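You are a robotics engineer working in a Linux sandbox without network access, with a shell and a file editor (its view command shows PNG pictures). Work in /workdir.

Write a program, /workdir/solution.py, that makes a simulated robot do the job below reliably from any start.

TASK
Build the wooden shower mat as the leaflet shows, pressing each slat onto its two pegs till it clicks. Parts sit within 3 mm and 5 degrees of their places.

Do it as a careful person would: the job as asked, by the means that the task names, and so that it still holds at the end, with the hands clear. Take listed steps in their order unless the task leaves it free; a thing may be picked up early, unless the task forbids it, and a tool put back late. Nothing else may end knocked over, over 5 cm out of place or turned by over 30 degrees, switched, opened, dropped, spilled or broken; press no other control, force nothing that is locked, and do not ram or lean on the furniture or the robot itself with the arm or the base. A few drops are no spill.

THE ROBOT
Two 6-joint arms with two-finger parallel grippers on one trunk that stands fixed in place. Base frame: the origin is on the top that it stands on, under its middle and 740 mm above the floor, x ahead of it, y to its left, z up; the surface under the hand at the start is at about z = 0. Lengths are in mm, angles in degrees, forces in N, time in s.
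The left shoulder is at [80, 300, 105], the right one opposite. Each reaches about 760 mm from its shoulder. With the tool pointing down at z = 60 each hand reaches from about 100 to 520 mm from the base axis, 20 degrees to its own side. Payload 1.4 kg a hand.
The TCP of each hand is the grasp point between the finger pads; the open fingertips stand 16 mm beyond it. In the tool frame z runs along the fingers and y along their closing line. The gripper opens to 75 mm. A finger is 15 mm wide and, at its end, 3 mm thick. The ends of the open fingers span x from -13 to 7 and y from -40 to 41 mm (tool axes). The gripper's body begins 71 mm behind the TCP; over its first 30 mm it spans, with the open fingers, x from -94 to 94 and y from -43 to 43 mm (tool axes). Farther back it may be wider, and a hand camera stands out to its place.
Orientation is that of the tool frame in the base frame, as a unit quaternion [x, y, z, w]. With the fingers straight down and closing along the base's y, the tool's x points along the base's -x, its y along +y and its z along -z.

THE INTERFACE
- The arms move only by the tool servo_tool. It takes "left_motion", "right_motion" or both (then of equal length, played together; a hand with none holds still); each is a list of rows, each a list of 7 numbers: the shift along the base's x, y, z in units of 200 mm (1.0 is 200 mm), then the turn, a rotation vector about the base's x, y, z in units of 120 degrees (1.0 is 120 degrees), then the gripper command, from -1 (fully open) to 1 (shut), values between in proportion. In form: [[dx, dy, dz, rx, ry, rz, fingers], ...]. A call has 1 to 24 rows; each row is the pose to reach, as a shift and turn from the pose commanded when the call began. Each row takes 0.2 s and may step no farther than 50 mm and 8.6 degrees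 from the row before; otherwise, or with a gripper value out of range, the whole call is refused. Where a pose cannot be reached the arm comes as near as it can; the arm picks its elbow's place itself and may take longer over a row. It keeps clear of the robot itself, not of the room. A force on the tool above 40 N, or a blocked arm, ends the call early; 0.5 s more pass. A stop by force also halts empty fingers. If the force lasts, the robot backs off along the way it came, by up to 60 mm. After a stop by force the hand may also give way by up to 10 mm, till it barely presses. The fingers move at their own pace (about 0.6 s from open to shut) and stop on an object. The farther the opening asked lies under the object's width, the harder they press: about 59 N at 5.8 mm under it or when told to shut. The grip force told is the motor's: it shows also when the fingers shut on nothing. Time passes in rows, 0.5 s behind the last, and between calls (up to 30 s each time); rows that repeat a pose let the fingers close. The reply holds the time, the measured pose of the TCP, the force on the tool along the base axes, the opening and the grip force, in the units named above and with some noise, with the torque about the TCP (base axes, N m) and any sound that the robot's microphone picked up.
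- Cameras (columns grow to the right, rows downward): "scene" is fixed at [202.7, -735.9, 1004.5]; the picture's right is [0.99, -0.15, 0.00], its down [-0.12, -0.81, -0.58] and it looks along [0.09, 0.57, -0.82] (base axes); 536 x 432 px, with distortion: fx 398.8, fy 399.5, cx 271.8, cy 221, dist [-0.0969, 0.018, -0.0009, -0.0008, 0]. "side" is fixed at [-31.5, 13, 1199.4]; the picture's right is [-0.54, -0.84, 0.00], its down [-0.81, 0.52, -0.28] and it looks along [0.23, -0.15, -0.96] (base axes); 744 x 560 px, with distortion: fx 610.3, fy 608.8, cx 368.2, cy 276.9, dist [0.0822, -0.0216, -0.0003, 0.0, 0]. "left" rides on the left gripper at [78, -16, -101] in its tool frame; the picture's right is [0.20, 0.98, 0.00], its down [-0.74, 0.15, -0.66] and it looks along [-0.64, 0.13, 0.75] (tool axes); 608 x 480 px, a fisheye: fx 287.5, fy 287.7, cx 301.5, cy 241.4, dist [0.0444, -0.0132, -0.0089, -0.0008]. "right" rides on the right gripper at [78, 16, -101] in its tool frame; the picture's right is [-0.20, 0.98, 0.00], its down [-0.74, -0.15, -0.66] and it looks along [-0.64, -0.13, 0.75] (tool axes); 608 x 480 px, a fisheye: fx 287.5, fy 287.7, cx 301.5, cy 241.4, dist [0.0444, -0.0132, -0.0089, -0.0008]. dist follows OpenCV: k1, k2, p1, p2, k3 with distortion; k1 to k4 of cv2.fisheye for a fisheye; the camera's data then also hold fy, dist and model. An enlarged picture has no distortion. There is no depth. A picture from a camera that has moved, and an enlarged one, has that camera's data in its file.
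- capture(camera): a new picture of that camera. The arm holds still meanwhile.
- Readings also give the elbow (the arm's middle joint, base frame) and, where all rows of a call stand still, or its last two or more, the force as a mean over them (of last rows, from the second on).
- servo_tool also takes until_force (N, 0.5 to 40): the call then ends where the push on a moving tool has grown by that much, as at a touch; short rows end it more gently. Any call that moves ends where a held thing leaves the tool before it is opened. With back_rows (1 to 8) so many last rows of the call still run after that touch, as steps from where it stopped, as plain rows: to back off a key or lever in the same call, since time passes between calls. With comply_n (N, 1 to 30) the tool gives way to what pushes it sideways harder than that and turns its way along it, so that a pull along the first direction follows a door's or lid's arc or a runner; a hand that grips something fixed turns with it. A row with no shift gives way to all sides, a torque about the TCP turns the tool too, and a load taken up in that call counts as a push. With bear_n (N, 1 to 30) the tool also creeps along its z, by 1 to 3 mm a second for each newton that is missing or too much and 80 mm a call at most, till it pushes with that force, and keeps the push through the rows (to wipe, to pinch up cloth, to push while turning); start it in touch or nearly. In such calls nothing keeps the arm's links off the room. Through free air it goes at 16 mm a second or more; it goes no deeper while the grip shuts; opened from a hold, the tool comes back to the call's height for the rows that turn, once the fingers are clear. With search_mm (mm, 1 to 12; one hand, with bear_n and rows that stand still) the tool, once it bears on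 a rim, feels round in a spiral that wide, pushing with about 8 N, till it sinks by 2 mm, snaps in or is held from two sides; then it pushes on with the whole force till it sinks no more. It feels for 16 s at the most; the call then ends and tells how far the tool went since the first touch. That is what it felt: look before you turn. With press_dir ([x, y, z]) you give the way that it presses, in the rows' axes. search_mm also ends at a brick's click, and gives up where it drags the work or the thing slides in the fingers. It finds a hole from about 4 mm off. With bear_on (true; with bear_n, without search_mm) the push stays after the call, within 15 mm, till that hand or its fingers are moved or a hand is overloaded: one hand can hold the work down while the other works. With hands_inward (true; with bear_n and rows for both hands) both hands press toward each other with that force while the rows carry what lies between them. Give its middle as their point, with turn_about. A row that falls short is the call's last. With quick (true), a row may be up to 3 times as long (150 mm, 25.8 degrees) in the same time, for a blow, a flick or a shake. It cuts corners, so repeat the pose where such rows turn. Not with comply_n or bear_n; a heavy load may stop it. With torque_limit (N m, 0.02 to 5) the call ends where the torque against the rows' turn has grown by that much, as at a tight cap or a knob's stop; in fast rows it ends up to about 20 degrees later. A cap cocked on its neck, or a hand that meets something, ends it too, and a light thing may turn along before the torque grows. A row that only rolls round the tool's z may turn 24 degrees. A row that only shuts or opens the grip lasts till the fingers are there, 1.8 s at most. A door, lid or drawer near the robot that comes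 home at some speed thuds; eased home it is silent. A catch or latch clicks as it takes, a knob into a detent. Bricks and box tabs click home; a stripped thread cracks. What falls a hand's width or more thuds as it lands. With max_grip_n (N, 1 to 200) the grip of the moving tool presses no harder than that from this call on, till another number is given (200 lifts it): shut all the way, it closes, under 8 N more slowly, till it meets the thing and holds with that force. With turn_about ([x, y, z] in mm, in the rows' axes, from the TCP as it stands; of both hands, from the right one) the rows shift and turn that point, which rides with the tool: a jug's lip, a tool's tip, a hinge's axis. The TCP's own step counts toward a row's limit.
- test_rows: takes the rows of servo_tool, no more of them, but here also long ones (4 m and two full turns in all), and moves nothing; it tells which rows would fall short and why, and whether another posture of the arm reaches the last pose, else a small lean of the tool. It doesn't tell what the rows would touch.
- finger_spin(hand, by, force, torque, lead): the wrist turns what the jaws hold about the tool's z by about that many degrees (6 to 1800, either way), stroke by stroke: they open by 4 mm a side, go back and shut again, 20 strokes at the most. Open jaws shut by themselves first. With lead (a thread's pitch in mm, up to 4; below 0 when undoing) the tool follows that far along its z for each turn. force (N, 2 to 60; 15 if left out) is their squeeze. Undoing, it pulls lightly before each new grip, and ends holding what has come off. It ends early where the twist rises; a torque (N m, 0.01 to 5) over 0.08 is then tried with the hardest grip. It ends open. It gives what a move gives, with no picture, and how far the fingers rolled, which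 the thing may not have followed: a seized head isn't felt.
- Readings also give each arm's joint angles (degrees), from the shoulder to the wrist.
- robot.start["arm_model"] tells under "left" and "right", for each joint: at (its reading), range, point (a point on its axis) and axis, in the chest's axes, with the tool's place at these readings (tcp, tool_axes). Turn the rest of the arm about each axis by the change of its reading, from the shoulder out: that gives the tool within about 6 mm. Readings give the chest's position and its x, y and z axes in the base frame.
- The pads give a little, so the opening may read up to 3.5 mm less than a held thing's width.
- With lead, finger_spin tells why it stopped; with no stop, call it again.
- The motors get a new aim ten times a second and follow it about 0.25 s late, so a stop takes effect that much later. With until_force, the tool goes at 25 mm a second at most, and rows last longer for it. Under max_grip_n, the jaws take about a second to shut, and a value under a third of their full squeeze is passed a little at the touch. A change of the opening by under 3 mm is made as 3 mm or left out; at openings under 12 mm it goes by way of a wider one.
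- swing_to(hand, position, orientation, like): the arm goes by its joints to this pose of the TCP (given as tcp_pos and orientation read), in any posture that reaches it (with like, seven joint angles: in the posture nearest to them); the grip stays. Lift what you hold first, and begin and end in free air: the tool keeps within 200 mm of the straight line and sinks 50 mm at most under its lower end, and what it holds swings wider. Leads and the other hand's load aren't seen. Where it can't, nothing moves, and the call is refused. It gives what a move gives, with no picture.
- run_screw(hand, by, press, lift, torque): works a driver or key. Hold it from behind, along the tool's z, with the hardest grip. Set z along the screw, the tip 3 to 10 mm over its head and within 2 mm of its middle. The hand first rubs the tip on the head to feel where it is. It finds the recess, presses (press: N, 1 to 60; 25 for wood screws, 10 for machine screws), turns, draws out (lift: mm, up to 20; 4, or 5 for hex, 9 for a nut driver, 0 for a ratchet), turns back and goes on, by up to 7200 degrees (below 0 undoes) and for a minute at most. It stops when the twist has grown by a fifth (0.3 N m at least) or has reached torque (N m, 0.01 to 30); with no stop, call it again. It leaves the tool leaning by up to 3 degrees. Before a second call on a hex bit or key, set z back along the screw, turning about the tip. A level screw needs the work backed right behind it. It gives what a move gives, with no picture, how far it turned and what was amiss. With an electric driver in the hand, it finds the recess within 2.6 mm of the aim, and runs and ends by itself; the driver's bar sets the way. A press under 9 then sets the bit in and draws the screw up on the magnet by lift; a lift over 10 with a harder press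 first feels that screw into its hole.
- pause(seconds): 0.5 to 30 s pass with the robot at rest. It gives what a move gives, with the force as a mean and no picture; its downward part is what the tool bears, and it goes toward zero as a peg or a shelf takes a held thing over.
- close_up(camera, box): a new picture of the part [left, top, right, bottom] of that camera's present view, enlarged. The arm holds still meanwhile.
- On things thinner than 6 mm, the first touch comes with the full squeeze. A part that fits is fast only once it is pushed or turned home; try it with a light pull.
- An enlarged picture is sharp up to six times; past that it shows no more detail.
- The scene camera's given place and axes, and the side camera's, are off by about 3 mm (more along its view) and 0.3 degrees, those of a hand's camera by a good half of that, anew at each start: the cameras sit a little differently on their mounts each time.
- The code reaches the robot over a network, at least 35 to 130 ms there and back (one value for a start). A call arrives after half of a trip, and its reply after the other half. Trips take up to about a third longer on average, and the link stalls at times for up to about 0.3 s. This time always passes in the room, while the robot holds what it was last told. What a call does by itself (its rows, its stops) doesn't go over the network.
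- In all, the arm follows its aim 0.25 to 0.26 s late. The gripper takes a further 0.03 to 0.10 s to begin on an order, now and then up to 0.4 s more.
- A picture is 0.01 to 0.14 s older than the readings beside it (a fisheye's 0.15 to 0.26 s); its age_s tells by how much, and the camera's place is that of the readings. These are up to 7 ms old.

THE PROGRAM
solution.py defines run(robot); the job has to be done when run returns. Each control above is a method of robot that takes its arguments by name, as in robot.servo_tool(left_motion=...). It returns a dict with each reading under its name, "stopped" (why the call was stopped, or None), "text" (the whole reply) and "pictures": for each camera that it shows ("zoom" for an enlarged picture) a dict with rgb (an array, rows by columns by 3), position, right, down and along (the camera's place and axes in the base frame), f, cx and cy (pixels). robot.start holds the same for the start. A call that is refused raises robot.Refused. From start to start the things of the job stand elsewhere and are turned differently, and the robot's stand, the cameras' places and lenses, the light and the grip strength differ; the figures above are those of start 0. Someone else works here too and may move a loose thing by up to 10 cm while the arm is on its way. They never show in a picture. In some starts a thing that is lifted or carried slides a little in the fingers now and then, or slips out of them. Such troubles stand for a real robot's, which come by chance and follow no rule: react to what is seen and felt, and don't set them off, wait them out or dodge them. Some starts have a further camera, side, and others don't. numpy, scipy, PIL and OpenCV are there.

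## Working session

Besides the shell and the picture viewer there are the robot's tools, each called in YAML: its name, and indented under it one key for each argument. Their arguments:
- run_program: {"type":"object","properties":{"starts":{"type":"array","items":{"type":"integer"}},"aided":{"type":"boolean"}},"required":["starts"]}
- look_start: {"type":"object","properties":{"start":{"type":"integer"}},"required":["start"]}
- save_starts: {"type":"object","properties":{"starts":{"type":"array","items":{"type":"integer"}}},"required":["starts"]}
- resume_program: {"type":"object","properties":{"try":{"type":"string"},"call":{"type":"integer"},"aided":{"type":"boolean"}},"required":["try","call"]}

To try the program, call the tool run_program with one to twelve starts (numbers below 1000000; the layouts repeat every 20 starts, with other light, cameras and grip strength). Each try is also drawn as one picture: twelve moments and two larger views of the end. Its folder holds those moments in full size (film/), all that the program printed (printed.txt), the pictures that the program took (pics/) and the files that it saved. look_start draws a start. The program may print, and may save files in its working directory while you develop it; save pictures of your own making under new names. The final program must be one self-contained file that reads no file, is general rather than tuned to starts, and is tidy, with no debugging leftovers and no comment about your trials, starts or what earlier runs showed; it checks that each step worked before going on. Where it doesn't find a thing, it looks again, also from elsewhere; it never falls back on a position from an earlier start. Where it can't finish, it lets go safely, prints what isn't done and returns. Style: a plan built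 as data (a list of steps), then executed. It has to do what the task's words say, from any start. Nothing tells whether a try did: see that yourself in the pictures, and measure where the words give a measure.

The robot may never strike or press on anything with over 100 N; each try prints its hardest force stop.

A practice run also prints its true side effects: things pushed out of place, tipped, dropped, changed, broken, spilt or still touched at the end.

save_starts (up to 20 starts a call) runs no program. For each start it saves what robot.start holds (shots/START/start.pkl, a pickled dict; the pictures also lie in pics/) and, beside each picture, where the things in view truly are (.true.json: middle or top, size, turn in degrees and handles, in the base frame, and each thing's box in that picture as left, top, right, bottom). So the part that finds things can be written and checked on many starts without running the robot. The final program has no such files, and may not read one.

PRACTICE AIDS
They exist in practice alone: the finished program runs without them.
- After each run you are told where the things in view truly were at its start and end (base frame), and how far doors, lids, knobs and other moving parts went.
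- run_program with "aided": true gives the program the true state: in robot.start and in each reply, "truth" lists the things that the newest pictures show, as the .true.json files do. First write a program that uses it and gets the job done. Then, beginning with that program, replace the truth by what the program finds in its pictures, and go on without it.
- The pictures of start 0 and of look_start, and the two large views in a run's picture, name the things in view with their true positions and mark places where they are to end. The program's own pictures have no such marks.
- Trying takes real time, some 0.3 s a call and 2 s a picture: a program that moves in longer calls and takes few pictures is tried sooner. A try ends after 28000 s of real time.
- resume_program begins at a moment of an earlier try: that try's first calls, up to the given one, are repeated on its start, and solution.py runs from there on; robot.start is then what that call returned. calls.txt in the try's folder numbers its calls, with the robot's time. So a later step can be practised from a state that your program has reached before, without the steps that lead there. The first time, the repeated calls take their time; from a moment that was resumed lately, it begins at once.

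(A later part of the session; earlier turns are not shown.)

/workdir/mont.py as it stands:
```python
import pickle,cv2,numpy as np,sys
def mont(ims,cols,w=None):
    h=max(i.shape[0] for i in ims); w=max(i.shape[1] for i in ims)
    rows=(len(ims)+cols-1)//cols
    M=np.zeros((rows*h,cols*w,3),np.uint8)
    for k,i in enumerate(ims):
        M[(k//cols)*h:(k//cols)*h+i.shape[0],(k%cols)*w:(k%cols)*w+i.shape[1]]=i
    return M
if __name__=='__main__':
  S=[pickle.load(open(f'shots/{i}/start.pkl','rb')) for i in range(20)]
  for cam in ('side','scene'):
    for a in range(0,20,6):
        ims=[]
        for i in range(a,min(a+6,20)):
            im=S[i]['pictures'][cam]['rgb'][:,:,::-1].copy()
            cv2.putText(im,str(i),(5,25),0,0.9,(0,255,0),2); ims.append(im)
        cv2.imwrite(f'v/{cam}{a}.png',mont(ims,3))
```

run_program:
  starts: [0]

```text
start 0: the program ran to its end; ended at 60 s after 82 calls; force stops 0; side effects: parquet grid is still touched; picture: runs/003_start0/film.png
truly, at the start (base frame, mm): cream slat middle [252.0, 167.0, 20.0], turned -14.0 degrees; cream slat middle [290.0, -336.0, 20.0], turned 0.0 degrees; cream slat middle [460.0, 378.0, 20.0], turned 31.0 degrees; cream slat middle [453.0, -260.0, 20.0], turned 0.0 degrees; orange slat middle [248.0, 352.0, 20.0], turned -131.0 degrees; orange slat middle [220.0, -240.0, 20.0], turned 171.0 degrees; orange slat middle [498.0, 277.0, 20.0], turned -178.0 degrees; orange slat middle [519.0, -506.0, 14.0], turned 30.0 degrees; brown slat middle [290.0, 246.0, 20.0], turned 0.0 degrees; brown slat middle [213.0, -481.0, 18.0], turned 173.0 degrees; brown slat middle [453.0, 170.0, 20.0], turned 0.0 degrees; brown slat middle [429.0, -370.0, 20.0], turned -105.0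 degrees; drainage grid middle [370.0, -45.0, 20.0], turned -90.0 degrees; shower mat kit board middle [370.0, -45.0, 10.0], turned -90.0 degrees; leaflet middle [642.0, -65.0, 133.0], turned -90.0 degrees
truly, at the end (base frame, mm): cream slat middle [252.0, 167.0, 20.0], turned -14.0 degrees; cream slat middle [290.0, -336.0, 20.0], turned 0.0 degrees; cream slat middle [460.0, 378.0, 20.0], turned 31.0 degrees; cream slat middle [453.0, -260.0, 20.0], turned 0.0 degrees; orange slat middle [248.0, 352.0, 20.0], turned -131.0 degrees; orange slat middle [220.0, -240.0, 20.0], turned 171.0 degrees; orange slat middle [498.0, 277.0, 20.0], turned -178.0 degrees; orange slat middle [519.0, -506.0, 14.0], turned 30.0 degrees; brown slat middle [290.0, 246.0, 20.0], turned 0.0 degrees; brown slat middle [213.0, -481.0, 18.0], turned 173.0 degrees; brown slat middle [453.0, 170.0, 20.0], turned 0.0 degrees; brown slat middle [429.0, -370.0, 20.0], turned -105.0 degrees; drainage grid middle [369.0, -44.0, 20.0], turned -90.0 degrees; shower mat kit board middle [370.0, -45.0, 10.0], turned -90.0 degrees; leaflet middle [642.0, -65.0, 133.0], turned -90.0 degrees
0.002, 0.01]
left_ft_force: [-14.8, 7.7, -5.1]
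left_ft_torque: [-0.2, -0.16, 0.05]
left_finger_gap: 75.0
left_grasp_force: 0.0
left_joint angles: [30.8, 49.8, 0.0, 44.0, 85.1, 90.5, 33.2]
left_elbow: [250.0, 186.9, 275.9]
left hand out of reach, approached as far as the arm can: row 1 (row 1: joint 4 at its end (1 is at the shoulder); short by 10.0 mm and 0.0 degrees)
right_tcp_pos: [400.7, -291.6, 123.2]
right_orientation: [0.003, 1.0, 0.01, -0.001]
right_ft_force: [0.1, -1.1, 0.0]
right_ft_torque: [0.02, 0.03, -0.01]
right_finger_gap: 75.0
right_grasp_force: 0.1
right_joint angles: [0.7, 25.5, 0.0, 73.7, 80.9, 88.9, 1.1]
right_elbow: [193.8, -298.0, 343.0]
left joints allow a turn about the tool's z of: [10.0, -80.0]
chest position: [-0.0, 0.1, 104.9]
chest axes: [[1.0, 0.0, 0.0], [0.0, 1.0, 0.0], [0.0, 0.0, 1.0]]
clock: 57.9
left_tcp_pos: [243.1, 62.3, 36.0]
left_orientation: [-0.015, 0.999, 0.018, 0.03]
left_ft_force: [9.9, -2.7, 6.3]
left_ft_torque: [0.29, 0.13, -0.17]
left_finger_gap: 75.0
left_grasp_force: 0.1
left_joint angles: [48.1, 14.5, 0.0, 108.3, 56.5, 93.9, 49.8]
left_elbow: [116.9, 236.1, 361.1]
right_tcp_pos: [400.7, -291.6, 123.2]
right_orientation: [0.004, 1.0, 0.01, -0.001]
right_ft_force: [0.0, 0.1, 0.4]
right_ft_torque: [0.01, 0.06, -0.02]
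right_finger_gap: 75.0
right_grasp_force: 0.1
right_joint angles: [0.7, 25.5, 0.0, 73.7, 80.9, 88.9, 1.1]
right_elbow: [193.8, -298.0, 343.0]
left joints allow a turn about the tool's z of: [180.0, -60.0]
chest position: [-0.0, 0.1, 104.9]
chest axes: [[1.0, 0.0, 0.0001], [0.0, 1.0, 0.0], [-0.0001, 0.0, 1.0]] [400.3  62.2  66.6]
clock: 59.5
left_tcp_pos: [243.5, 61.5, 35.9]
left_orientation: [-0.026, 0.999, 0.016, 0.034]
left_ft_force: [8.3, -1.8, 6.0]
left_mean force: [8.85, -2.77, 5.72]
left_ft_torque: [0.15, 0.07, 0.02]
left_finger_gap: 40.0
left_grasp_force: 0.2
left_joint angles: [48.2, 14.2, 0.0, 108.6, 56.1, 94.1, 51.2]
left_elbow: [115.9, 236.9, 361.0]
right_tcp_pos: [400.7, -291.6, 123.2]
right_orientation: [0.004, 1.0, 0.01, -0.001]
right_ft_force: [-0.6, 0.1, 0.2]
right_mean force: [0.03, 0.15, -0.13]
right_ft_torque: [0.0, -0.02, -0.05]
right_finger_gap: 75.0
right_grasp_force: 0.0
right_joint angles: [0.7, 25.5, 0.0, 73.7, 80.9, 88.9, 1.1]
right_elbow: [193.8, -298.0, 343.0]
left joints allow a turn about the tool's z of: [180.0, -60.0]
chest position: [-0.0, 0.1, 104.9]
chest axes: [[1.0, 0.0, 0.0001], [0.0, 1.0, 0.0], [-0.0001, 0.0, 1.0]]
1.69 times; it has an f, cx and cy of its own
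```

```bash
cd /workdir; ls runs; cat runs/*3_start0/printed.txt
```

```text
002_start0
003_start0
goto [400, 100, 100] err [-0.6 -0.6  3.2] [-1.7 -1.  -1.4] [-11.4, 6.9, -5.1] None 2.0
clock: 2.0
left_tcp_pos: [399.4, 99.4, 103.2]
left_orientation: [0.012, 1.0, -0.015, 0.009]
left_ft_force: [-11.4, 6.9, -5.1]
left_ft_torque: [-0.1, -0.06, -0.09]
left_finger_gap: 75.0
left_grasp_force: 0.1
left_joint angles: [27.3, 36.1, 0.0, 61.8, 80.5, 88.9, 25.9]
left_elbow: [216.0, 219.1, 318.0]
right_tcp_pos: [400.7, -291.5, 123.2]
right_orientation: [0.003, 1.0, 0.01, -0.001]
right_ft_force: [-0.4, 0.2, 0.0]
right_ft_torque: [0.01, 0.0, -0.02]
right_finger_gap: 75.0
right_grasp_force: 0.0
right_joint angles: [0.7, 25.5, 0.0, 73.7, 80.9, 88.9, 1.1]
right_elbow: [193.8, -298.0, 343.0]
left joints allow a turn about the tool's z of: [150.0, -90.0]
chest position: [-0.0, 0.1, 104.9]
chest axes: [[1.0, 0.0, 0.0], [0.0, 1.0, 0.0], [0.0, 0.0, 1.0]]
dict_keys(['stopped', 'text', 'clock', 'left_tcp_pos', 'left_orientation', 'left_ft_force', 'left_ft_torque', 'left_finger_gap', 'left_grasp_force', 'left_joint angles', 'left_elbow', 'right_tcp_pos', 'right_orientation', 'right_ft_force', 'right_ft_torque', 'right_finger_gap', 'right_grasp_force', 'right_joint angles', 'right_elbow', "left joints allow a turn about the tool's z of", 'chest position', 'chest axes', 'pictures']) dict_keys([])
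taken
dict_keys(['stopped', 'text', 'taken', 'pictures'])
goto [446, -19, 70] err [-25.5  75.1  20.3] [-1.6 -1.7 -0.6] [-13.1, 8.5, -6.3] None 3.0
goto [446, -19, 70] err [-23.1  72.1  21.5] [-2.1 -2.2  0. ] [-13.4, 9.3, -6.2] None 3.8
goto [446, -19, 70] err [-15.5   5.6   7.5] [ 1.   3.3 -0.4] [0.0, 0.1, 3.6] None 5.0
goto [446, -19, 70] err [ 2.5 -1.   2.4] [ 0.1 -0.6  0.7] [-1.3, 0.3, 3.0] None 5.7
goto [344, 31, 70] err [ 12.6  -1.3 -24.3] [ 0.3 -1.9  3. ] [9.0, -8.0, -0.1] None 9.1
goto [344, 31, 70] err [-0.3  3.8 -7.4] [ 1.   0.5 -0.6] [1.2, 0.1, -4.4] None 9.9
goto [244, 31, 70] err [-2.7 -0.9 12.9] [ 0.6  0.5 -3.2] [4.5, -8.2, 1.1] None 11.3
goto [244, 31, 70] err [-3.6 -0.2  1.7] [-0.2  0.1 -0.3] [3.2, -7.7, 2.4] None 12.1
goto [244, 31, 70] err [-1.3  5.  -1.7] [1.5 0.6 2.9] [3.5, -6.3, 2.2] None 13.3
goto [244, 31, 70] err [ 0.6 -4.2 -1.3] [-1.3  0.3  0.1] [2.9, -6.2, 1.1] None 14.1
goto [400, 60, 70] err [ 1.5 -5.8  9.3] [-1.7 -3.8 -3.6] [-11.1, 7.3, -3.7] None 17.5
goto [400, 60, 70] err [-0.3  1.6 -0.6] [0.7 0.3 0.6] [-12.7, 6.9, -4.4] None 18.2
0 1 [[-2.0, 0.7, 0.8], [2.4, -1.4, 1.0], [0.0, 0.1, 0.4], [0.5, 0.0, -0.6], [1.2, -0.1, 0.8], [2.6, -0.9, 0.3], [0.6, -0.3, 0.5], [0.9, 0.6, -0.2]] [-13.5, 7.1, -3.8]
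0 -1 [[0.2, -0.1, 0.1], [0.2, -0.2, 0.1], [-0.3, -0.1, -0.1], [-0.8, 0.2, -1.0], [-0.3, -0.1, 0.0], [-2.8, 1.5, -3.3], [-1.3, 0.9, -1.5], [-2.5, 0.7, -2.3]] [7.5, -4.3, 2.5]
1 1 [[-1.0, 0.7, -0.9], [-0.6, 0.7, -2.0], [-0.3, 0.4, -1.0], [0.4, 0.2, 0.0], [0.0, 0.7, -0.1], [-2.2, 1.7, -4.0], [0.3, -0.1, 0.0], [-0.3, 0.5, -0.8]] [12.8, -8.0, 1.8]
1 -1 [[-0.1, 0.1, 0.0], [-0.1, -0.1, 0.0], [-0.1, 0.2, 0.0], [-0.1, -0.1, 0.1], [-0.3, 0.1, 0.3], [-0.4, -0.8, -0.3], [-0.3, -0.7, 0.4], [0.8, -0.9, 0.9]] [-4.0, 3.0, -2.9]
2 1 [[0.3, -0.1, 0.4], [2.2, -1.3, 2.2], [-0.1, -0.1, 0.2], [0.1, 0.0, 0.1], [1.0, -0.7, 1.3], [0.7, -0.1, 0.9], [0.4, -0.6, 1.8], [0.1, 0.1, 2.0]] [-6.3, 4.7, -3.9]
2 -1 [[0.6, -0.3, 1.0], [0.0, 0.0, 0.1], [0.3, -0.1, 0.1], [0.1, 0.0, 0.0], [0.1, 0.0, -0.1], [0.3, -0.1, -0.2], [0.1, -0.1, -0.1], [0.1, -0.1, -0.1]] [6.2, -4.2, 2.6]
{'stopped': None, 'text': 'left hand would fall short: row 1, 2 (row 1: joint 4 at its end (1 is at the shoulder); short by 75.0 mm and 0.0 degrees; no clear posture reaches the last pose from here)', 'left hand would fall short': 'row 1, 2 (row 1: joint 4 at its end (1 is at the shoulder); short by 75.0 mm and 0.0 degrees; no clear posture reaches the last pose from here)', 'pictures': {}}
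clock: 56.0
left_tcp_pos: [424.4, 56.5, 78.0]
left_orientation: [-0.021, 1.0, -0.002, 0.01]
left_ft_force: [-14.8, 7.7, -5.1]
left_ft_torque: [-0.2, -0.16, 0.05]
left_finger_gap: 75.0
left_grasp_force: 0.0
left_joint angles: [30.8, 49.8, 0.0, 44.0, 85.1, 90.5, 33.2]
left_elbow: [250.0, 186.9, 275.9]
left hand out of reach, approached as far as the arm can: row 1 (row 1: joint 4 at its end (1 is at the shoulder); short by 10.0 mm and 0.0 degrees)
right_tcp_pos: [400.7, -291.6, 123.2]
right_orientation: [0.003, 1.0, 0.01, -0.001]
right_ft_force: [0.1, -1.1, 0.0]
right_ft_torque: [0.02, 0.03, -0.01]
right_finger_gap: 75.0
right_grasp_force: 0.1
right_joint angles: [0.7, 25.5, 0.0, 73.7, 80.9, 88.9, 1.1]
right_elbow: [193.8, -298.0, 343.0]
left joints allow a turn about the tool's z of: [10.0, -80.0]
chest position: [-0.0, 0.1, 104.9]
chest axes: [[1.0, 0.0, 0.0], [0.0, 1.0, 0.0], [0.0, 0.0, 1.0]]
clock: 57.9
left_tcp_pos: [243.1, 62.3, 36.0]
left_orientation: [-0.015, 0.999, 0.018, 0.03]
left_ft_force: [9.9, -2.7, 6.3]
left_ft_torque: [0.29, 0.13, -0.17]
left_finger_gap: 75.0
left_grasp_force: 0.1
left_joint angles: [48.1, 14.5, 0.0, 108.3, 56.5, 93.9, 49.8]
left_elbow: [116.9, 236.1, 361.1]
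right_tcp_pos: [400.7, -291.6, 123.2]
right_orientation: [0.004, 1.0, 0.01, -0.001]
right_ft_force: [0.0, 0.1, 0.4]
right_ft_torque: [0.01, 0.06, -0.02]
right_finger_gap: 75.0
right_grasp_force: 0.1
right_joint angles: [0.7, 25.5, 0.0, 73.7, 80.9, 88.9, 1.1]
right_elbow: [193.8, -298.0, 343.0]
left joints allow a turn about the tool's z of: [180.0, -60.0]
chest position: [-0.0, 0.1, 104.9]
chest axes: [[1.0, 0.0, 0.0001], [0.0, 1.0, 0.0], [-0.0001, 0.0, 1.0]] [400.3  62.2  66.6]
clock: 59.5
left_tcp_pos: [243.5, 61.5, 35.9]
left_orientation: [-0.026, 0.999, 0.016, 0.034]
left_ft_force: [8.3, -1.8, 6.0]
left_mean force: [8.85, -2.77, 5.72]
left_ft_torque: [0.15, 0.07, 0.02]
left_finger_gap: 40.0
left_grasp_force: 0.2
left_joint angles: [48.2, 14.2, 0.0, 108.6, 56.1, 94.1, 51.2]
left_elbow: [115.9, 236.9, 361.0]
right_tcp_pos: [400.7, -291.6, 123.2]
right_orientation: [0.004, 1.0, 0.01, -0.001]
right_ft_force: [-0.6, 0.1, 0.2]
right_mean force: [0.03, 0.15, -0.13]
right_ft_torque: [0.0, -0.02, -0.05]
right_finger_gap: 75.0
right_grasp_force: 0.0
right_joint angles: [0.7, 25.5, 0.0, 73.7, 80.9, 88.9, 1.1]
right_elbow: [193.8, -298.0, 343.0]
left joints allow a turn about the tool's z of: [180.0, -60.0]
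chest position: [-0.0, 0.1, 104.9]
chest axes: [[1.0, 0.0, 0.0001], [0.0, 1.0, 0.0], [-0.0001, 0.0, 1.0]]
1.69 times; it has an f, cx and cy of its own
```

```bash
cd /workdir; python3 -c "
import pickle,cv2,numpy as np
from mont import mont
L=pickle.load(open('runs/003_start0/log.pkl','rb'))
ims=[list(r['pictures'].values())[0]['rgb'][:,:,::-1] for n,k,r in L if r['pictures']]
print(len(ims))
cv2.imwrite('v/a.png',mont([ims[i] for i in (0,2,3,4,6,13)],3))
cv2.imwrite('v/b.png',mont(ims[14:],3))
"
```

```text
17
```

View /workdir/v/a.png

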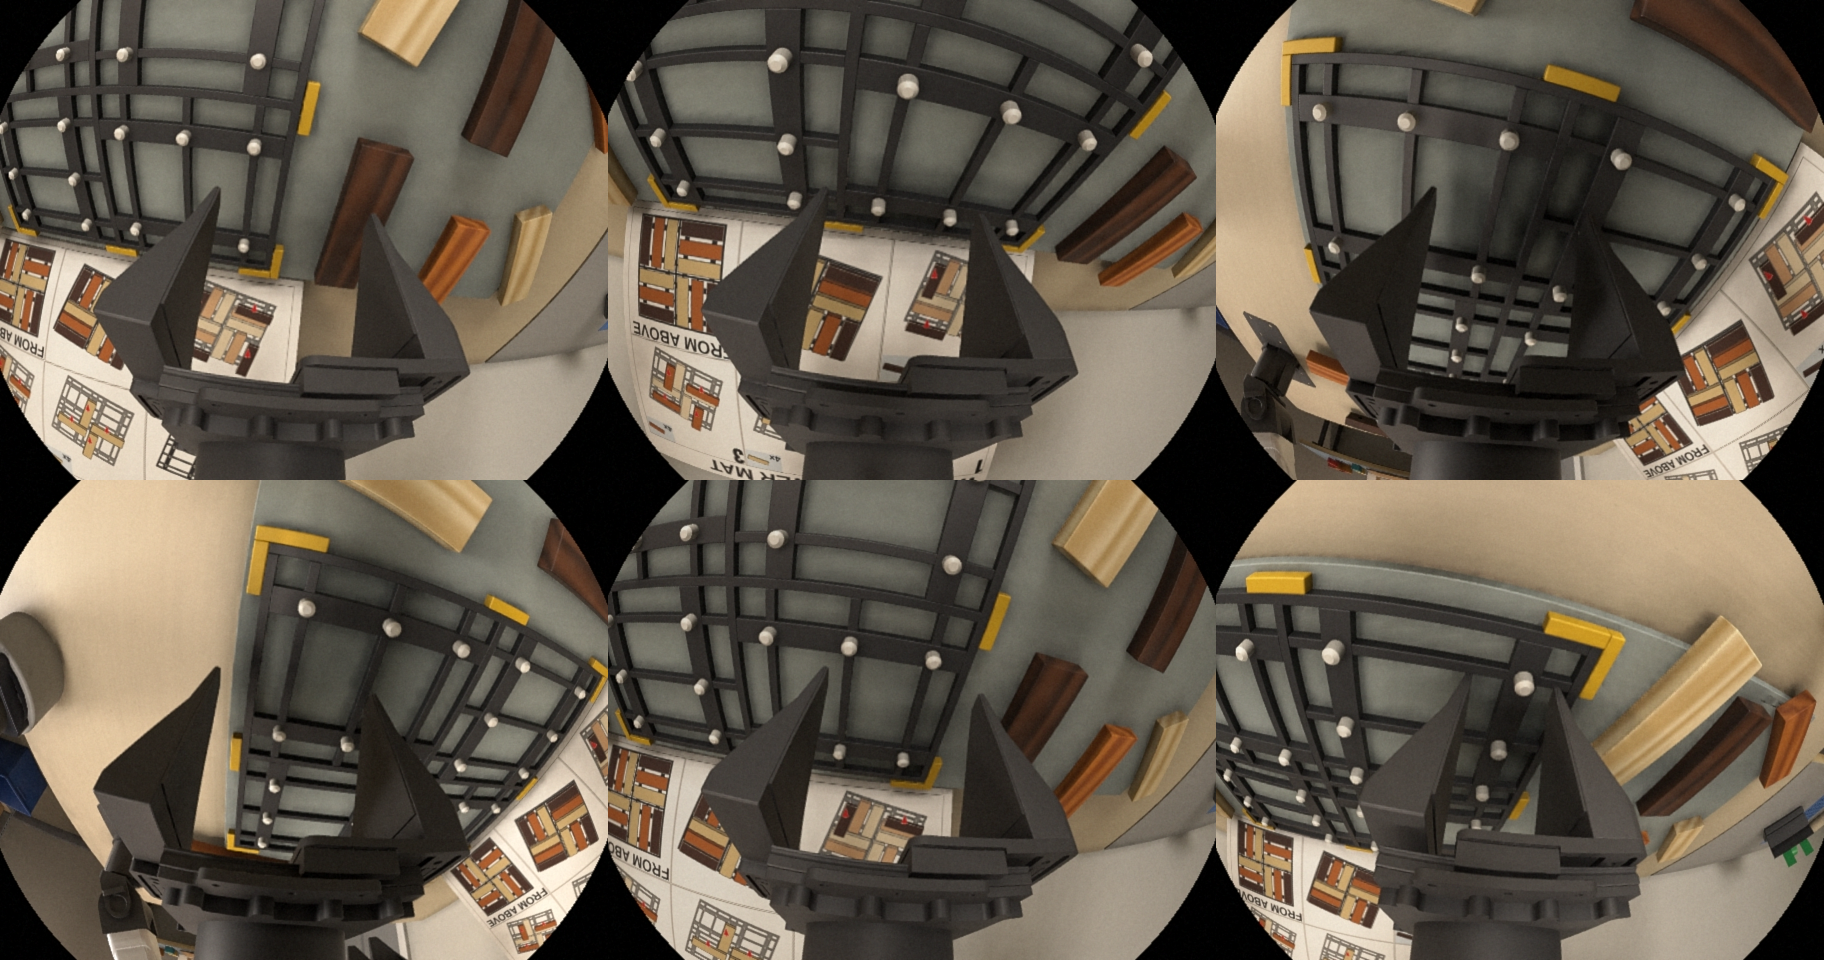

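```bash
cd /workdir; python3 -c "
import pickle,cv2,numpy as np
from mont import mont
from scipy.spatial.transform import Rotation as Rot
for i in range(20):
    s=pickle.load(open(f'shots/{i}/start.pkl','rb'))
    o=[]
    for h in ('left','right'):
        p=s['pictures'][h]; R=Rot.from_quat(s[h+'_orientation']).as_matrix()
        o+=[p['rgb'].shape[:2],p['f'],p['cx'],p['cy'],p['dist'].tolist(),np.round((p['position']-s[h+'_tcp_pos'])@R,1).tolist(),np.round(p['along']@R,3).tolist()]
    if i<4 or i==13: print(i,o)
L=pickle.load(open('runs/003_start0/log.pkl','rb'))
ims=[list(r['pictures'].values())[0]['rgb'][:,:,::-1] for n,k,r in L if r['pictures']]
out=[]
for im in (ims[3],ims[13]):
    im=cv2.resize((255*(im/255.)**0.55).astype(np.uint8)[160:420,80:490],None,fx=2.5,fy=2.5,interpolation=cv2.INTER_CUBIC)
    for u in range(100,490,50): cv2.line(im,(int((u-80+.5)*2.5),0),(int((u-80+.5)*2.5),im.shape[0]),(0,0,255),1); cv2.putText(im,str(u),(int((u-80)*2.5),12),0,0.5,(0,0,255))
    for v in range(200,420,50): cv2.line(im,(0,int((v-160+.5)*2.5)),(im.shape[1],int((v-160+.5)*2.5)),(0,0,255),1); cv2.putText(im,str(v),(0,int((v-160)*2.5)),0,0.5,(0,0,255))
    out.append(im)
cv2.imwrite('v/a.png',mont(out,2))
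"
```

```text
0 [(480, 608), 287.5, 301.5, 241.4, [0.0444, -0.0132, -0.0089, -0.0008], [78.3, -17.1, -100.9], [-0.643, 0.135, 0.754], (480, 608), 287.5, 301.5, 241.4, [0.0444, -0.0132, -0.0089, -0.0008], [77.8, 15.5, -101.7], [-0.644, -0.134, 0.754]]
1 [(480, 608), 287.5, 301.5, 241.4, [0.0444, -0.0132, -0.0089, -0.0008], [77.4, -16.9, -101.3], [-0.642, 0.132, 0.755], (480, 608), 287.5, 301.5, 241.4, [0.0444, -0.0132, -0.0089, -0.0008], [77.5, 15.5, -101.9], [-0.642, -0.136, 0.754]]
2 [(480, 608), 287.5, 301.5, 241.4, [0.0444, -0.0132, -0.0089, -0.0008], [78.6, -15.8, -100.9], [-0.644, 0.132, 0.754], (480, 608), 287.5, 301.5, 241.4, [0.0444, -0.0132, -0.0089, -0.0008], [78.1, 16.0, -101.9], [-0.644, -0.136, 0.753]]
3 [(480, 608), 287.5, 301.5, 241.4, [0.0444, -0.0132, -0.0089, -0.0008], [78.8, -16.3, -100.8], [-0.643, 0.131, 0.754], (480, 608), 287.5, 301.5, 241.4, [0.0444, -0.0132, -0.0089, -0.0008], [78.0, 15.4, -101.9], [-0.642, -0.133, 0.755]]
13 [(480, 608), 287.5, 301.5, 241.4, [0.0444, -0.0132, -0.0089, -0.0008], [76.9, -15.0, -101.0], [-0.644, 0.132, 0.754], (480, 608), 287.5, 301.5, 241.4, [0.0444, -0.0132, -0.0089, -0.0008], [77.7, 16.2, -101.4], [-0.644, -0.132, 0.754]]
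```

View /workdir/v/a.png

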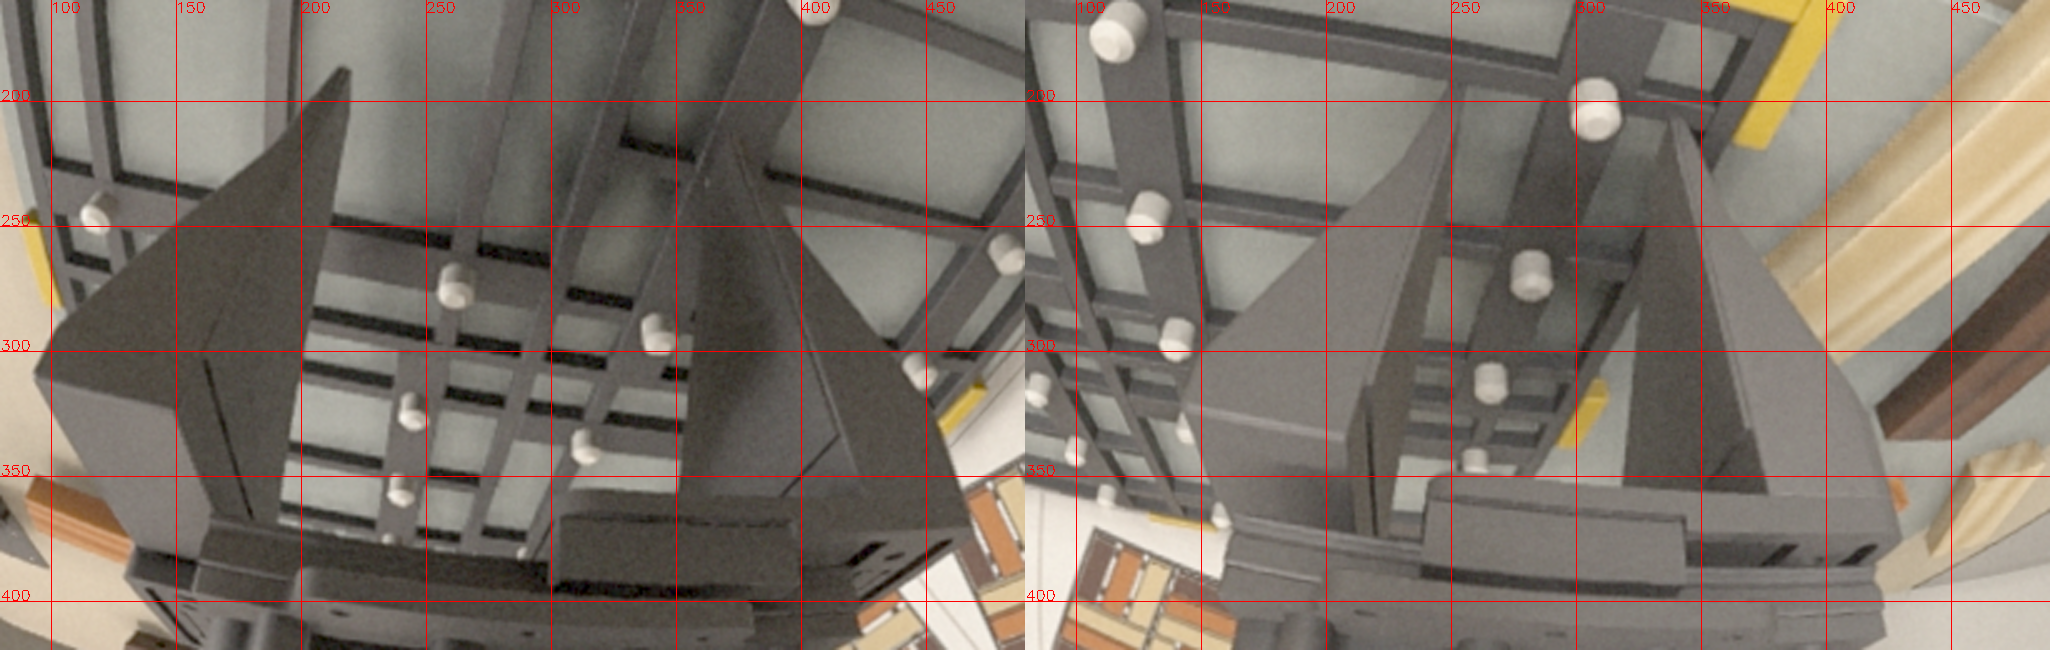

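```bash
cd /workdir; python3 -c "
import pickle,cv2,numpy as np
from scipy.spatial.transform import Rotation as Rot
s=pickle.load(open('shots/0/start.pkl','rb'))
p=s['pictures']['left']; R=Rot.from_quat(s['left_orientation']).as_matrix()
C=np.array([78,-16,-101.]); A=np.array([p['right'],p['down'],p['along']])@R
print(A)
K=np.array([[p['f'],0,p['cx']],[0,p['fy'],p['cy']],[0,0,1]])
def ray(u):
    x=cv2.fisheye.undistortPoints(np.array([[u]],float),K,p['dist'])[0,0]; d=np.r_[x,1]@A; return d/np.linalg.norm(d)
for sg,a,b in [(-1,(217,187),(251,191)),(-1,(190,217),(229,226)),(-1,(93,309),(143,323)),(-1,(101,290),(152,297)),(-1,(150,323),(207,336)),(1,(373,213),(339,207)),(1,(395,246),(359,242)),(1,(453,326),(416,323)),(1,(468,372),(429,372)),(1,(425,358),(376,357))]:
    d1,d2=ray(a),ray(b)
    t=np.linalg.lstsq(np.c_[d1,-d2],np.array([0,sg*17.5,0]),rcond=None)[0]
    P=C+t[0]*d1; P[1]=sg*P[1]-37.5; print(sg,np.round(P,1))
for u in [(192,365),(200,305),(220,190),(214,187)]:
    d=ray(u); print(u,np.round(C+d*(-37.5-C[1])/d[1],1))
for u in [(351,355),(357,290),(370,215),(375,213),(414,334),(425,358)]:
    d=ray(u); print(u,np.round(C+d*(37.5-C[1])/d[1],1))
for u in [(192,368),(290,385),(303,358),(425,358),(130,380)]:
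    d=ray(u); print(u,np.round(C+d*(30)/d[2],1))
"
```

```text
[[ 0.20261791  0.97931745 -0.00266417]
 [-0.73881358  0.15111566 -0.65682716]
 [-0.64270744  0.13508731  0.75408513]]
-1 [-0.3  5.5 22.7]
-1 [ 1.  10.8 -6. ]
-1 [  4.7  27.2 -60.7]
-1 [  7.6  25.8 -55.1]
-1 [  3.8   7.9 -60.3]
1 [ 6.8 -2.7 11.9]
1 [ 4.2  5.1 -7.7]
1 [  2.2  22.  -48.1]
1 [  1.6  22.3 -67.6]
1 [  6.1   1.5 -63.8]
(192, 365) [-34.4 -37.5 -55. ]
(200, 305) [-20.6 -37.5 -34.3]
(220, 190) [ 10.4 -37.5   3.7]
(214, 187) [ 18.9 -37.5  -8. ]
(351, 355) [-51.9  37.5 -32.9]
(357, 290) [-32.4  37.5  -4.2]
(370, 215) [-0.2 37.5 20.5]
(375, 213) [ 4.7 37.5 15.7]
(414, 334) [  5.7  37.5 -54.5]
(425, 358) [  8.1  37.5 -64.8]
(192, 368) [  2.6 -30.2 -71. ]
(290, 385) [ -0.7  -2.9 -71. ]
(303, 358) [ 17.5  -3.  -71. ]
(425, 358) [ 20.1  28.3 -71. ]
(130, 380) [-21.4 -55.7 -71. ]
```

```bash
cd /workdir; mkdir -p src; cat > src/a_geom.py <<'E'
import itertools

import cv2
import numpy as np
from scipy.spatial.transform import Rotation


# ---------------------------------------------------------------- poses (4 x 4, mm)

def pose(position=(0, 0, 0), rotation=None):
    result = np.eye(4)
    result[:3, 3] = position
    if rotation is not None:
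        result[:3, :3] = rotation
    return result


def turn(vector):
    """The rotation matrix of a rotation vector in degrees."""
    return cv2.Rodrigues(np.radians(np.asarray(vector, float)))[0]


def turn_vector(rotation):
    return np.degrees(Rotation.from_matrix(rotation).as_rotvec())


def flat_pose(x, y, z, yaw=0.0):
    return pose((x, y, z), turn((0, 0, yaw)))


def inverse(frame):
    return pose(-frame[:3, :3].T @ frame[:3, 3], frame[:3, :3].T)


def apply(frame, points):
    return np.asarray(points) @ frame[:3, :3].T + frame[:3, 3]


def difference(start, end):
    """Shift and turn (base axes) that lead from one pose to another."""
    return np.r_[end[:3, 3] - start[:3, 3], turn_vector(end[:3, :3] @ start[:3, :3].T)]


def displaced(frame, step):
    return pose(frame[:3, 3] + step[:3], turn(step[3:]) @ frame[:3, :3])


def raised(frame, height):
    return pose((0, 0, height)) @ frame


def yaw_of(frame):
    return np.degrees(np.arctan2(frame[1, 0], frame[0, 0]))


def tilt_of(frame):
    return np.degrees(np.arccos(np.clip(frame[2, 2], -1, 1)))


def norm(vector):
    return float(np.linalg.norm(vector))


# ---------------------------------------------------------------- kinematics

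class Chain:
    """The six joints of one arm, from the model that the robot tells."""

    def __init__(self, start, hand):
        model = start["arm_model"][hand]
        chest = pose(start["chest position"], np.array(start["chest axes"]).T)
        self.used = [j for j, (low, high) in enumerate(model["range"]) if high > low]
        self.rest = np.array(model["at"])[self.used]
        self.limits = np.array(model["range"])[self.used]
        self.points = apply(chest, np.array(model["point"])[self.used])
        axes = np.array(model["axis"])[self.used] @ chest[:3, :3].T
        self.axes = axes / np.linalg.norm(axes, axis=1, keepdims=True)
        tool_axes = Rotation.from_matrix(np.array(model["tool_axes"]).T).as_matrix()
        self.tool = chest @ pose(model["tcp"], tool_axes)

    def forward(self, angles):
        """The tool's pose, and its shift (mm) and turn (degrees) per degree of each joint."""
        frame, points, axes = np.eye(4), [], []
        for point, axis, change in zip(self.points, self.axes, angles - self.rest):
            points.append(apply(frame, point))
            axes.append(frame[:3, :3] @ axis)
            rotation = turn(axis * change)
            frame = frame @ pose(point - rotation @ point, rotation)
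        frame = frame @ self.tool
        shifts = np.radians(np.cross(axes, frame[:3, 3] - np.array(points)))
        return frame, np.vstack([shifts.T, np.array(axes).T])

    def solve(self, target, seed=None, margin=0.0):
        """Joint angles for a tool pose, and by how much they miss it."""
        angles = np.array(self.rest if seed is None else seed, float)
        low, high = self.limits[:, 0] + margin, self.limits[:, 1] - margin
        weight = np.array([1, 1, 1, 3, 3, 3])
        for _ in range(40):
            frame, jacobian = self.forward(angles)
            error = difference(frame, target) * weight
            if norm(error) < 0.01:
                break
            jacobian = jacobian * weight[:, None]
            step = np.linalg.solve(jacobian.T @ jacobian + 0.02 * np.eye(6), jacobian.T @ error)
            before = angles
            angles = np.clip(angles + step * min(1, 25 / np.abs(step).max()), low, high)
            if norm(angles - before) < 0.002:
                break
        return angles, norm(error)
E
python3 - <<'E'
import pickle
exec(open('/workdir/src/a_geom.py').read())
s=pickle.load(open('/workdir/shots/0/start.pkl','rb'))
c=Chain(s,'left')
L=pickle.load(open('/workdir/runs/003_start0/log.pkl','rb'))
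np.set_printoptions(precision=2,suppress=True,linewidth=150)
for n,k,r in L[:30]+L[-8:]:
    if 'left_tcp_pos' in r:
        q=np.array(r['left_joint angles'])[c.used]
        T=pose(r['left_tcp_pos'],Rotation.from_quat(r['left_orientation']).as_matrix())
        F,J=c.forward(q)
        tau=J[:3].T@r['left_ft_force']*180/np.pi/1000+J[3:].T@r['left_ft_torque']
        print(difference(F,T),tau)
E
```

```text
[-0.04 -0.34  0.13 -0.03 -0.1   0.04] [ 0.03  1.83  3.87  2.94  0.19 -0.39]
[-0.02  0.16  0.14 -0.01 -0.    0.14] [ 0.23  2.54  4.07  3.29  0.13 -0.47]
[ 0.23 -0.12  0.47 -0.15  0.04  0.11] [ 0.02  2.48  4.13  3.44  0.19 -0.49]
[-0.11 -0.04 -0.29  0.09  0.    0.  ] [ 0.09 -1.55 -0.82  0.07 -0.05 -0.14]
[ 0.   -0.48  0.42 -0.02  0.03  0.01] [ 0.39 -1.27 -0.47  0.32 -0.19 -0.1 ]
[ 0.22 -0.17  0.36 -0.06 -0.02 -0.02] [-0.14 -0.78 -3.32 -2.98  0.28 -0.3 ]
[-0.03 -0.38  0.09 -0.05 -0.05 -0.05] [-0.43  1.43  0.6  -0.49  0.11  0.03]
[ 0.25 -0.27  0.16  0.01 -0.02  0.04] [ 0.33 -0.46 -2.67 -2.12  0.08 -0.28]
[-0.22 -0.17  0.25 -0.12  0.04 -0.12] [ 0.68 -0.83 -2.66 -1.72 -0.03 -0.29]
[ 0.   -0.05  0.27  0.02  0.01 -0.05] [ 0.1  -0.76 -2.58 -1.63 -0.04 -0.  ]
[ 0.05 -0.11  0.04 -0.02 -0.03  0.11] [ 0.19 -0.42 -2.15 -1.5  -0.07  0.03]
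[ 0.04  0.16 -0.06  0.05 -0.08  0.03] [ 0.32  1.72  3.78  3.04 -0.1  -0.36]
[ 0.37  0.06  0.14 -0.03 -0.04 -0.02] [ 0.76  2.14  4.09  3.18 -0.16 -0.38]
[-0.16 -0.62 -0.05 -0.01  0.03 -0.16] [ 0.04  2.05  3.81  2.92  0.15 -0.44]
[-0.42 -0.36 -0.23  0.09  0.02 -0.05] [ 0.44  2.1   4.04  3.19  0.02 -0.51]
[ 0.03 -0.55 -0.09 -0.02 -0.03 -0.05] [ 0.47  1.65  3.94  3.41  0.03 -0.45]
[ 0.   -0.22 -0.48  0.1  -0.03  0.06] [ 0.43  1.79  3.97  3.34 -0.02 -0.4 ]
[ 0.01 -0.51  0.41 -0.02 -0.04  0.06] [ 1.12  1.99  4.02  3.27 -0.23 -0.35]
[ 0.22  0.08 -0.36  0.09  0.02  0.06] [ 0.47  2.17  4.3   3.55  0.01 -0.47]
[-0.28 -0.4  -0.63  0.09  0.02 -0.04] [ 0.75  2.3   4.2   3.35 -0.09 -0.4 ]
[ 0.06 -0.32  0.46 -0.01 -0.15 -0.02] [ 0.83  1.9   3.96  3.37 -0.13 -0.37]
[ 0.29 -0.44  0.12 -0.01 -0.15 -0.02] [ 0.37  0.86  2.24  2.06 -0.12 -0.26]
[-0.09 -0.02  0.22 -0.08  0.04  0.  ] [ 0.75  2.34  4.15  3.61 -0.14 -0.31]
[-0.07 -0.43  0.32  0.02 -0.05 -0.  ] [-1.69 -2.05 -3.84 -1.63  0.89 -0.07]
[ 0.02  0.03  0.16  0.02 -0.07 -0.06] [-1.67 -2.   -3.37 -1.37  0.76  0.1 ]
```

```bash
cd /workdir; cat > src/exp_common.py <<'E'

import pickle
class Rec:
    def __init__(s,robot): s.robot=robot; s.log=[]; s.start=robot.start; s.Refused=robot.Refused
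    def __getattr__(s,n):
        def f(**k):
            r=getattr(s.robot,n)(**k); s.log.append((n,k,r)); return r
        return f
def tool_down(yaw,pitch=0): return turn((0,0,yaw))@turn((0,-pitch,0))@np.diag([-1,1,-1.])
np.set_printoptions(precision=2,suppress=True,linewidth=170)
E
cat > src/exp1.py <<'E'
def run(robot):
    robot=Rec(robot); hand='left'
    c=Chain(robot.start,hand)
    rd=lambda r: pose(r[hand+'_tcp_pos'],Rotation.from_quat(r[hand+'_orientation']).as_matrix())
    S={'cmd':rd(robot.start)}; data=[]
    def send(poses,tag,**k):
        rows=[[float(a) for a in difference(S['cmd'],P)/[200,200,200,120,120,120]]+[-1] for P in poses]
        r=robot.servo_tool(left_motion=rows,**k); S['cmd']=poses[-1]
        if 'reach' in r['text'] or r['stopped']: print(r['text'])
        data.append((tag,S['cmd'],rd(r),r['left_joint angles'],r['left_ft_force'],r['left_ft_torque'],r['clock']))
    def goto(T):
        d=difference(S['cmd'],T); n=int(max(1,np.ceil(norm(d[:3])/30),np.ceil(norm(d[3:])/7)))
        send([displaced(S['cmd'],d*(i+1)/n) for i in range(n)],'go')
    for T in (pose((390,100,85),tool_down(0,10)),pose((290,40,85),tool_down(-90))):
        goto(T); q0,_=c.solve(T)
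        for i,a in enumerate([.5,1,1.5,2,1.75,1.5,1.25,1,.75,.5,.25,0,-.25,-.5,-.75,-1,-1.5,-2,-1.75,-1.5,-1.25,-1,-.75,-.5,-.25,0,0,0]):
            send([c.forward(q0+a*np.array([1,1,1,1,1,1]))[0]],'ramp')
            if i in(3,11,17,27): robot.capture(camera='left')
        rng=np.random.default_rng(0)
        for rep in range(6):
            q1=q0+rng.normal(0,.3,6)
            if rep<3: seq=[(-1)**i*1.5*(1-i/24) for i in range(24)]
            else: seq=[(-1)**(i//2)*1.5*(1-(i//2)/12) for i in range(24)]
            seq[-1]=0
            send([c.forward(q1+a*np.array([1,1,1,1,1,1]))[0] for a in seq],'dither')
            robot.capture(camera='left')
    pickle.dump((robot.log,data),open('log.pkl','wb'))
    for tag,C,T,q,F,M,t in data:
        qc=c.solve(C)[0]; qr=c.solve(T)[0]
        print(tag,t,qc,qr-qc,difference(C,T)[:3],np.array(F))
E
cat src/a_geom.py src/exp_common.py src/exp1.py > solution.py
```

```text
(no output)
```

run_program:
  starts: [0]

```text
start 0: the program crashed; ended at 24 s after 34 calls; force stops 0; side effects: none; picture: runs/004_start0/film.png
truly, at the start (base frame, mm): cream slat middle [252.0, 167.0, 20.0], turned -14.0 degrees; cream slat middle [290.0, -336.0, 20.0], turned 0.0 degrees; cream slat middle [460.0, 378.0, 20.0], turned 31.0 degrees; cream slat middle [453.0, -260.0, 20.0], turned 0.0 degrees; orange slat middle [248.0, 352.0, 20.0], turned -131.0 degrees; orange slat middle [220.0, -240.0, 20.0], turned 171.0 degrees; orange slat middle [498.0, 277.0, 20.0], turned -178.0 degrees; orange slat middle [519.0, -506.0, 14.0], turned 30.0 degrees; brown slat middle [290.0, 246.0, 20.0], turned 0.0 degrees; brown slat middle [213.0, -481.0, 18.0], turned 173.0 degrees; brown slat middle [453.0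, 170.0, 20.0], turned 0.0 degrees; brown slat middle [429.0, -370.0, 20.0], turned -105.0 degrees; drainage grid middle [370.0, -45.0, 20.0], turned -90.0 degrees; shower mat kit board middle [370.0, -45.0, 10.0], turned -90.0 degrees; leaflet middle [642.0, -65.0, 133.0], turned -90.0 degrees
truly, at the end (base frame, mm): cream slat middle [252.0, 167.0, 20.0], turned -14.0 degrees; cream slat middle [290.0, -336.0, 20.0], turned 0.0 degrees; cream slat middle [460.0, 378.0, 20.0], turned 31.0 degrees; cream slat middle [453.0, -260.0, 20.0], turned 0.0 degrees; orange slat middle [248.0, 352.0, 20.0], turned -131.0 degrees; orange slat middle [220.0, -240.0, 20.0], turned 171.0 degrees; orange slat middle [498.0, 277.0, 20.0], turned -178.0 degrees; orange slat middle [519.0, -506.0, 14.0], turned 30.0 degrees; brown slat middle [290.0, 246.0, 20.0], turned 0.0 degrees; brown slat middle [213.0, -481.0, 18.0], turned 173.0 degrees; brown slat middle [453.0, 170.0, 20.0], turned 0.0 degrees; brown slat middle [429.0, -370.0, 20.0], turned -105.0 degrees; drainage grid middle [370.0, -45.0, 20.0], turned -90.0 degrees; shower mat kit board middle [370.0, -45.0, 10.0], turned -90.0 degrees; leaflet middle [642.0, -65.0, 133.0], turned -90.0 degrees
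Traceback (most recent call last):
  File "solution.py", line 144, in run
    send([c.forward(q1+a*np.array([1,1,1,1,1,1]))[0] for a in seq],'dither')
    ~~~~^^^^^^^^^^^^^^^^^^^^^^^^^^^^^^^^^^^^^^^^^^^^^^^^^^^^^^^^^^^^^^^^^^^^
  File "solution.py", line 127, in send
    r=robot.servo_tool(left_motion=rows,**k); S['cmd']=poses[-1]
  File "solution.py", line 116, in f
    r=getattr(s.robot,n)(**k); s.log.append((n,k,r)); return r
Refused: row 2 steps farther than a row can; nothing moved
```

```bash
cd /workdir; cat runs/*4_start0/printed.txt | cut -c1-150
```

```text
Traceback (most recent call last):
  File "solution.py", line 144, in run
    send([c.forward(q1+a*np.array([1,1,1,1,1,1]))[0] for a in seq],'dither')
    ~~~~^^^^^^^^^^^^^^^^^^^^^^^^^^^^^^^^^^^^^^^^^^^^^^^^^^^^^^^^^^^^^^^^^^^^
  File "solution.py", line 127, in send
    r=robot.servo_tool(left_motion=rows,**k); S['cmd']=poses[-1]
  File "solution.py", line 116, in f
    r=getattr(s.robot,n)(**k); s.log.append((n,k,r)); return r
Refused: row 2 steps farther than a row can; nothing moved
```

```bash
cd /workdir; sed -i 's/q1+a\*np.array(\[1,1,1,1,1,1\])/q1+a*np.array([1,1,-1,1,1,1])/' src/exp1.py; cat src/a_geom.py src/exp_common.py src/exp1.py > solution.py
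```

```text
(no output)
```

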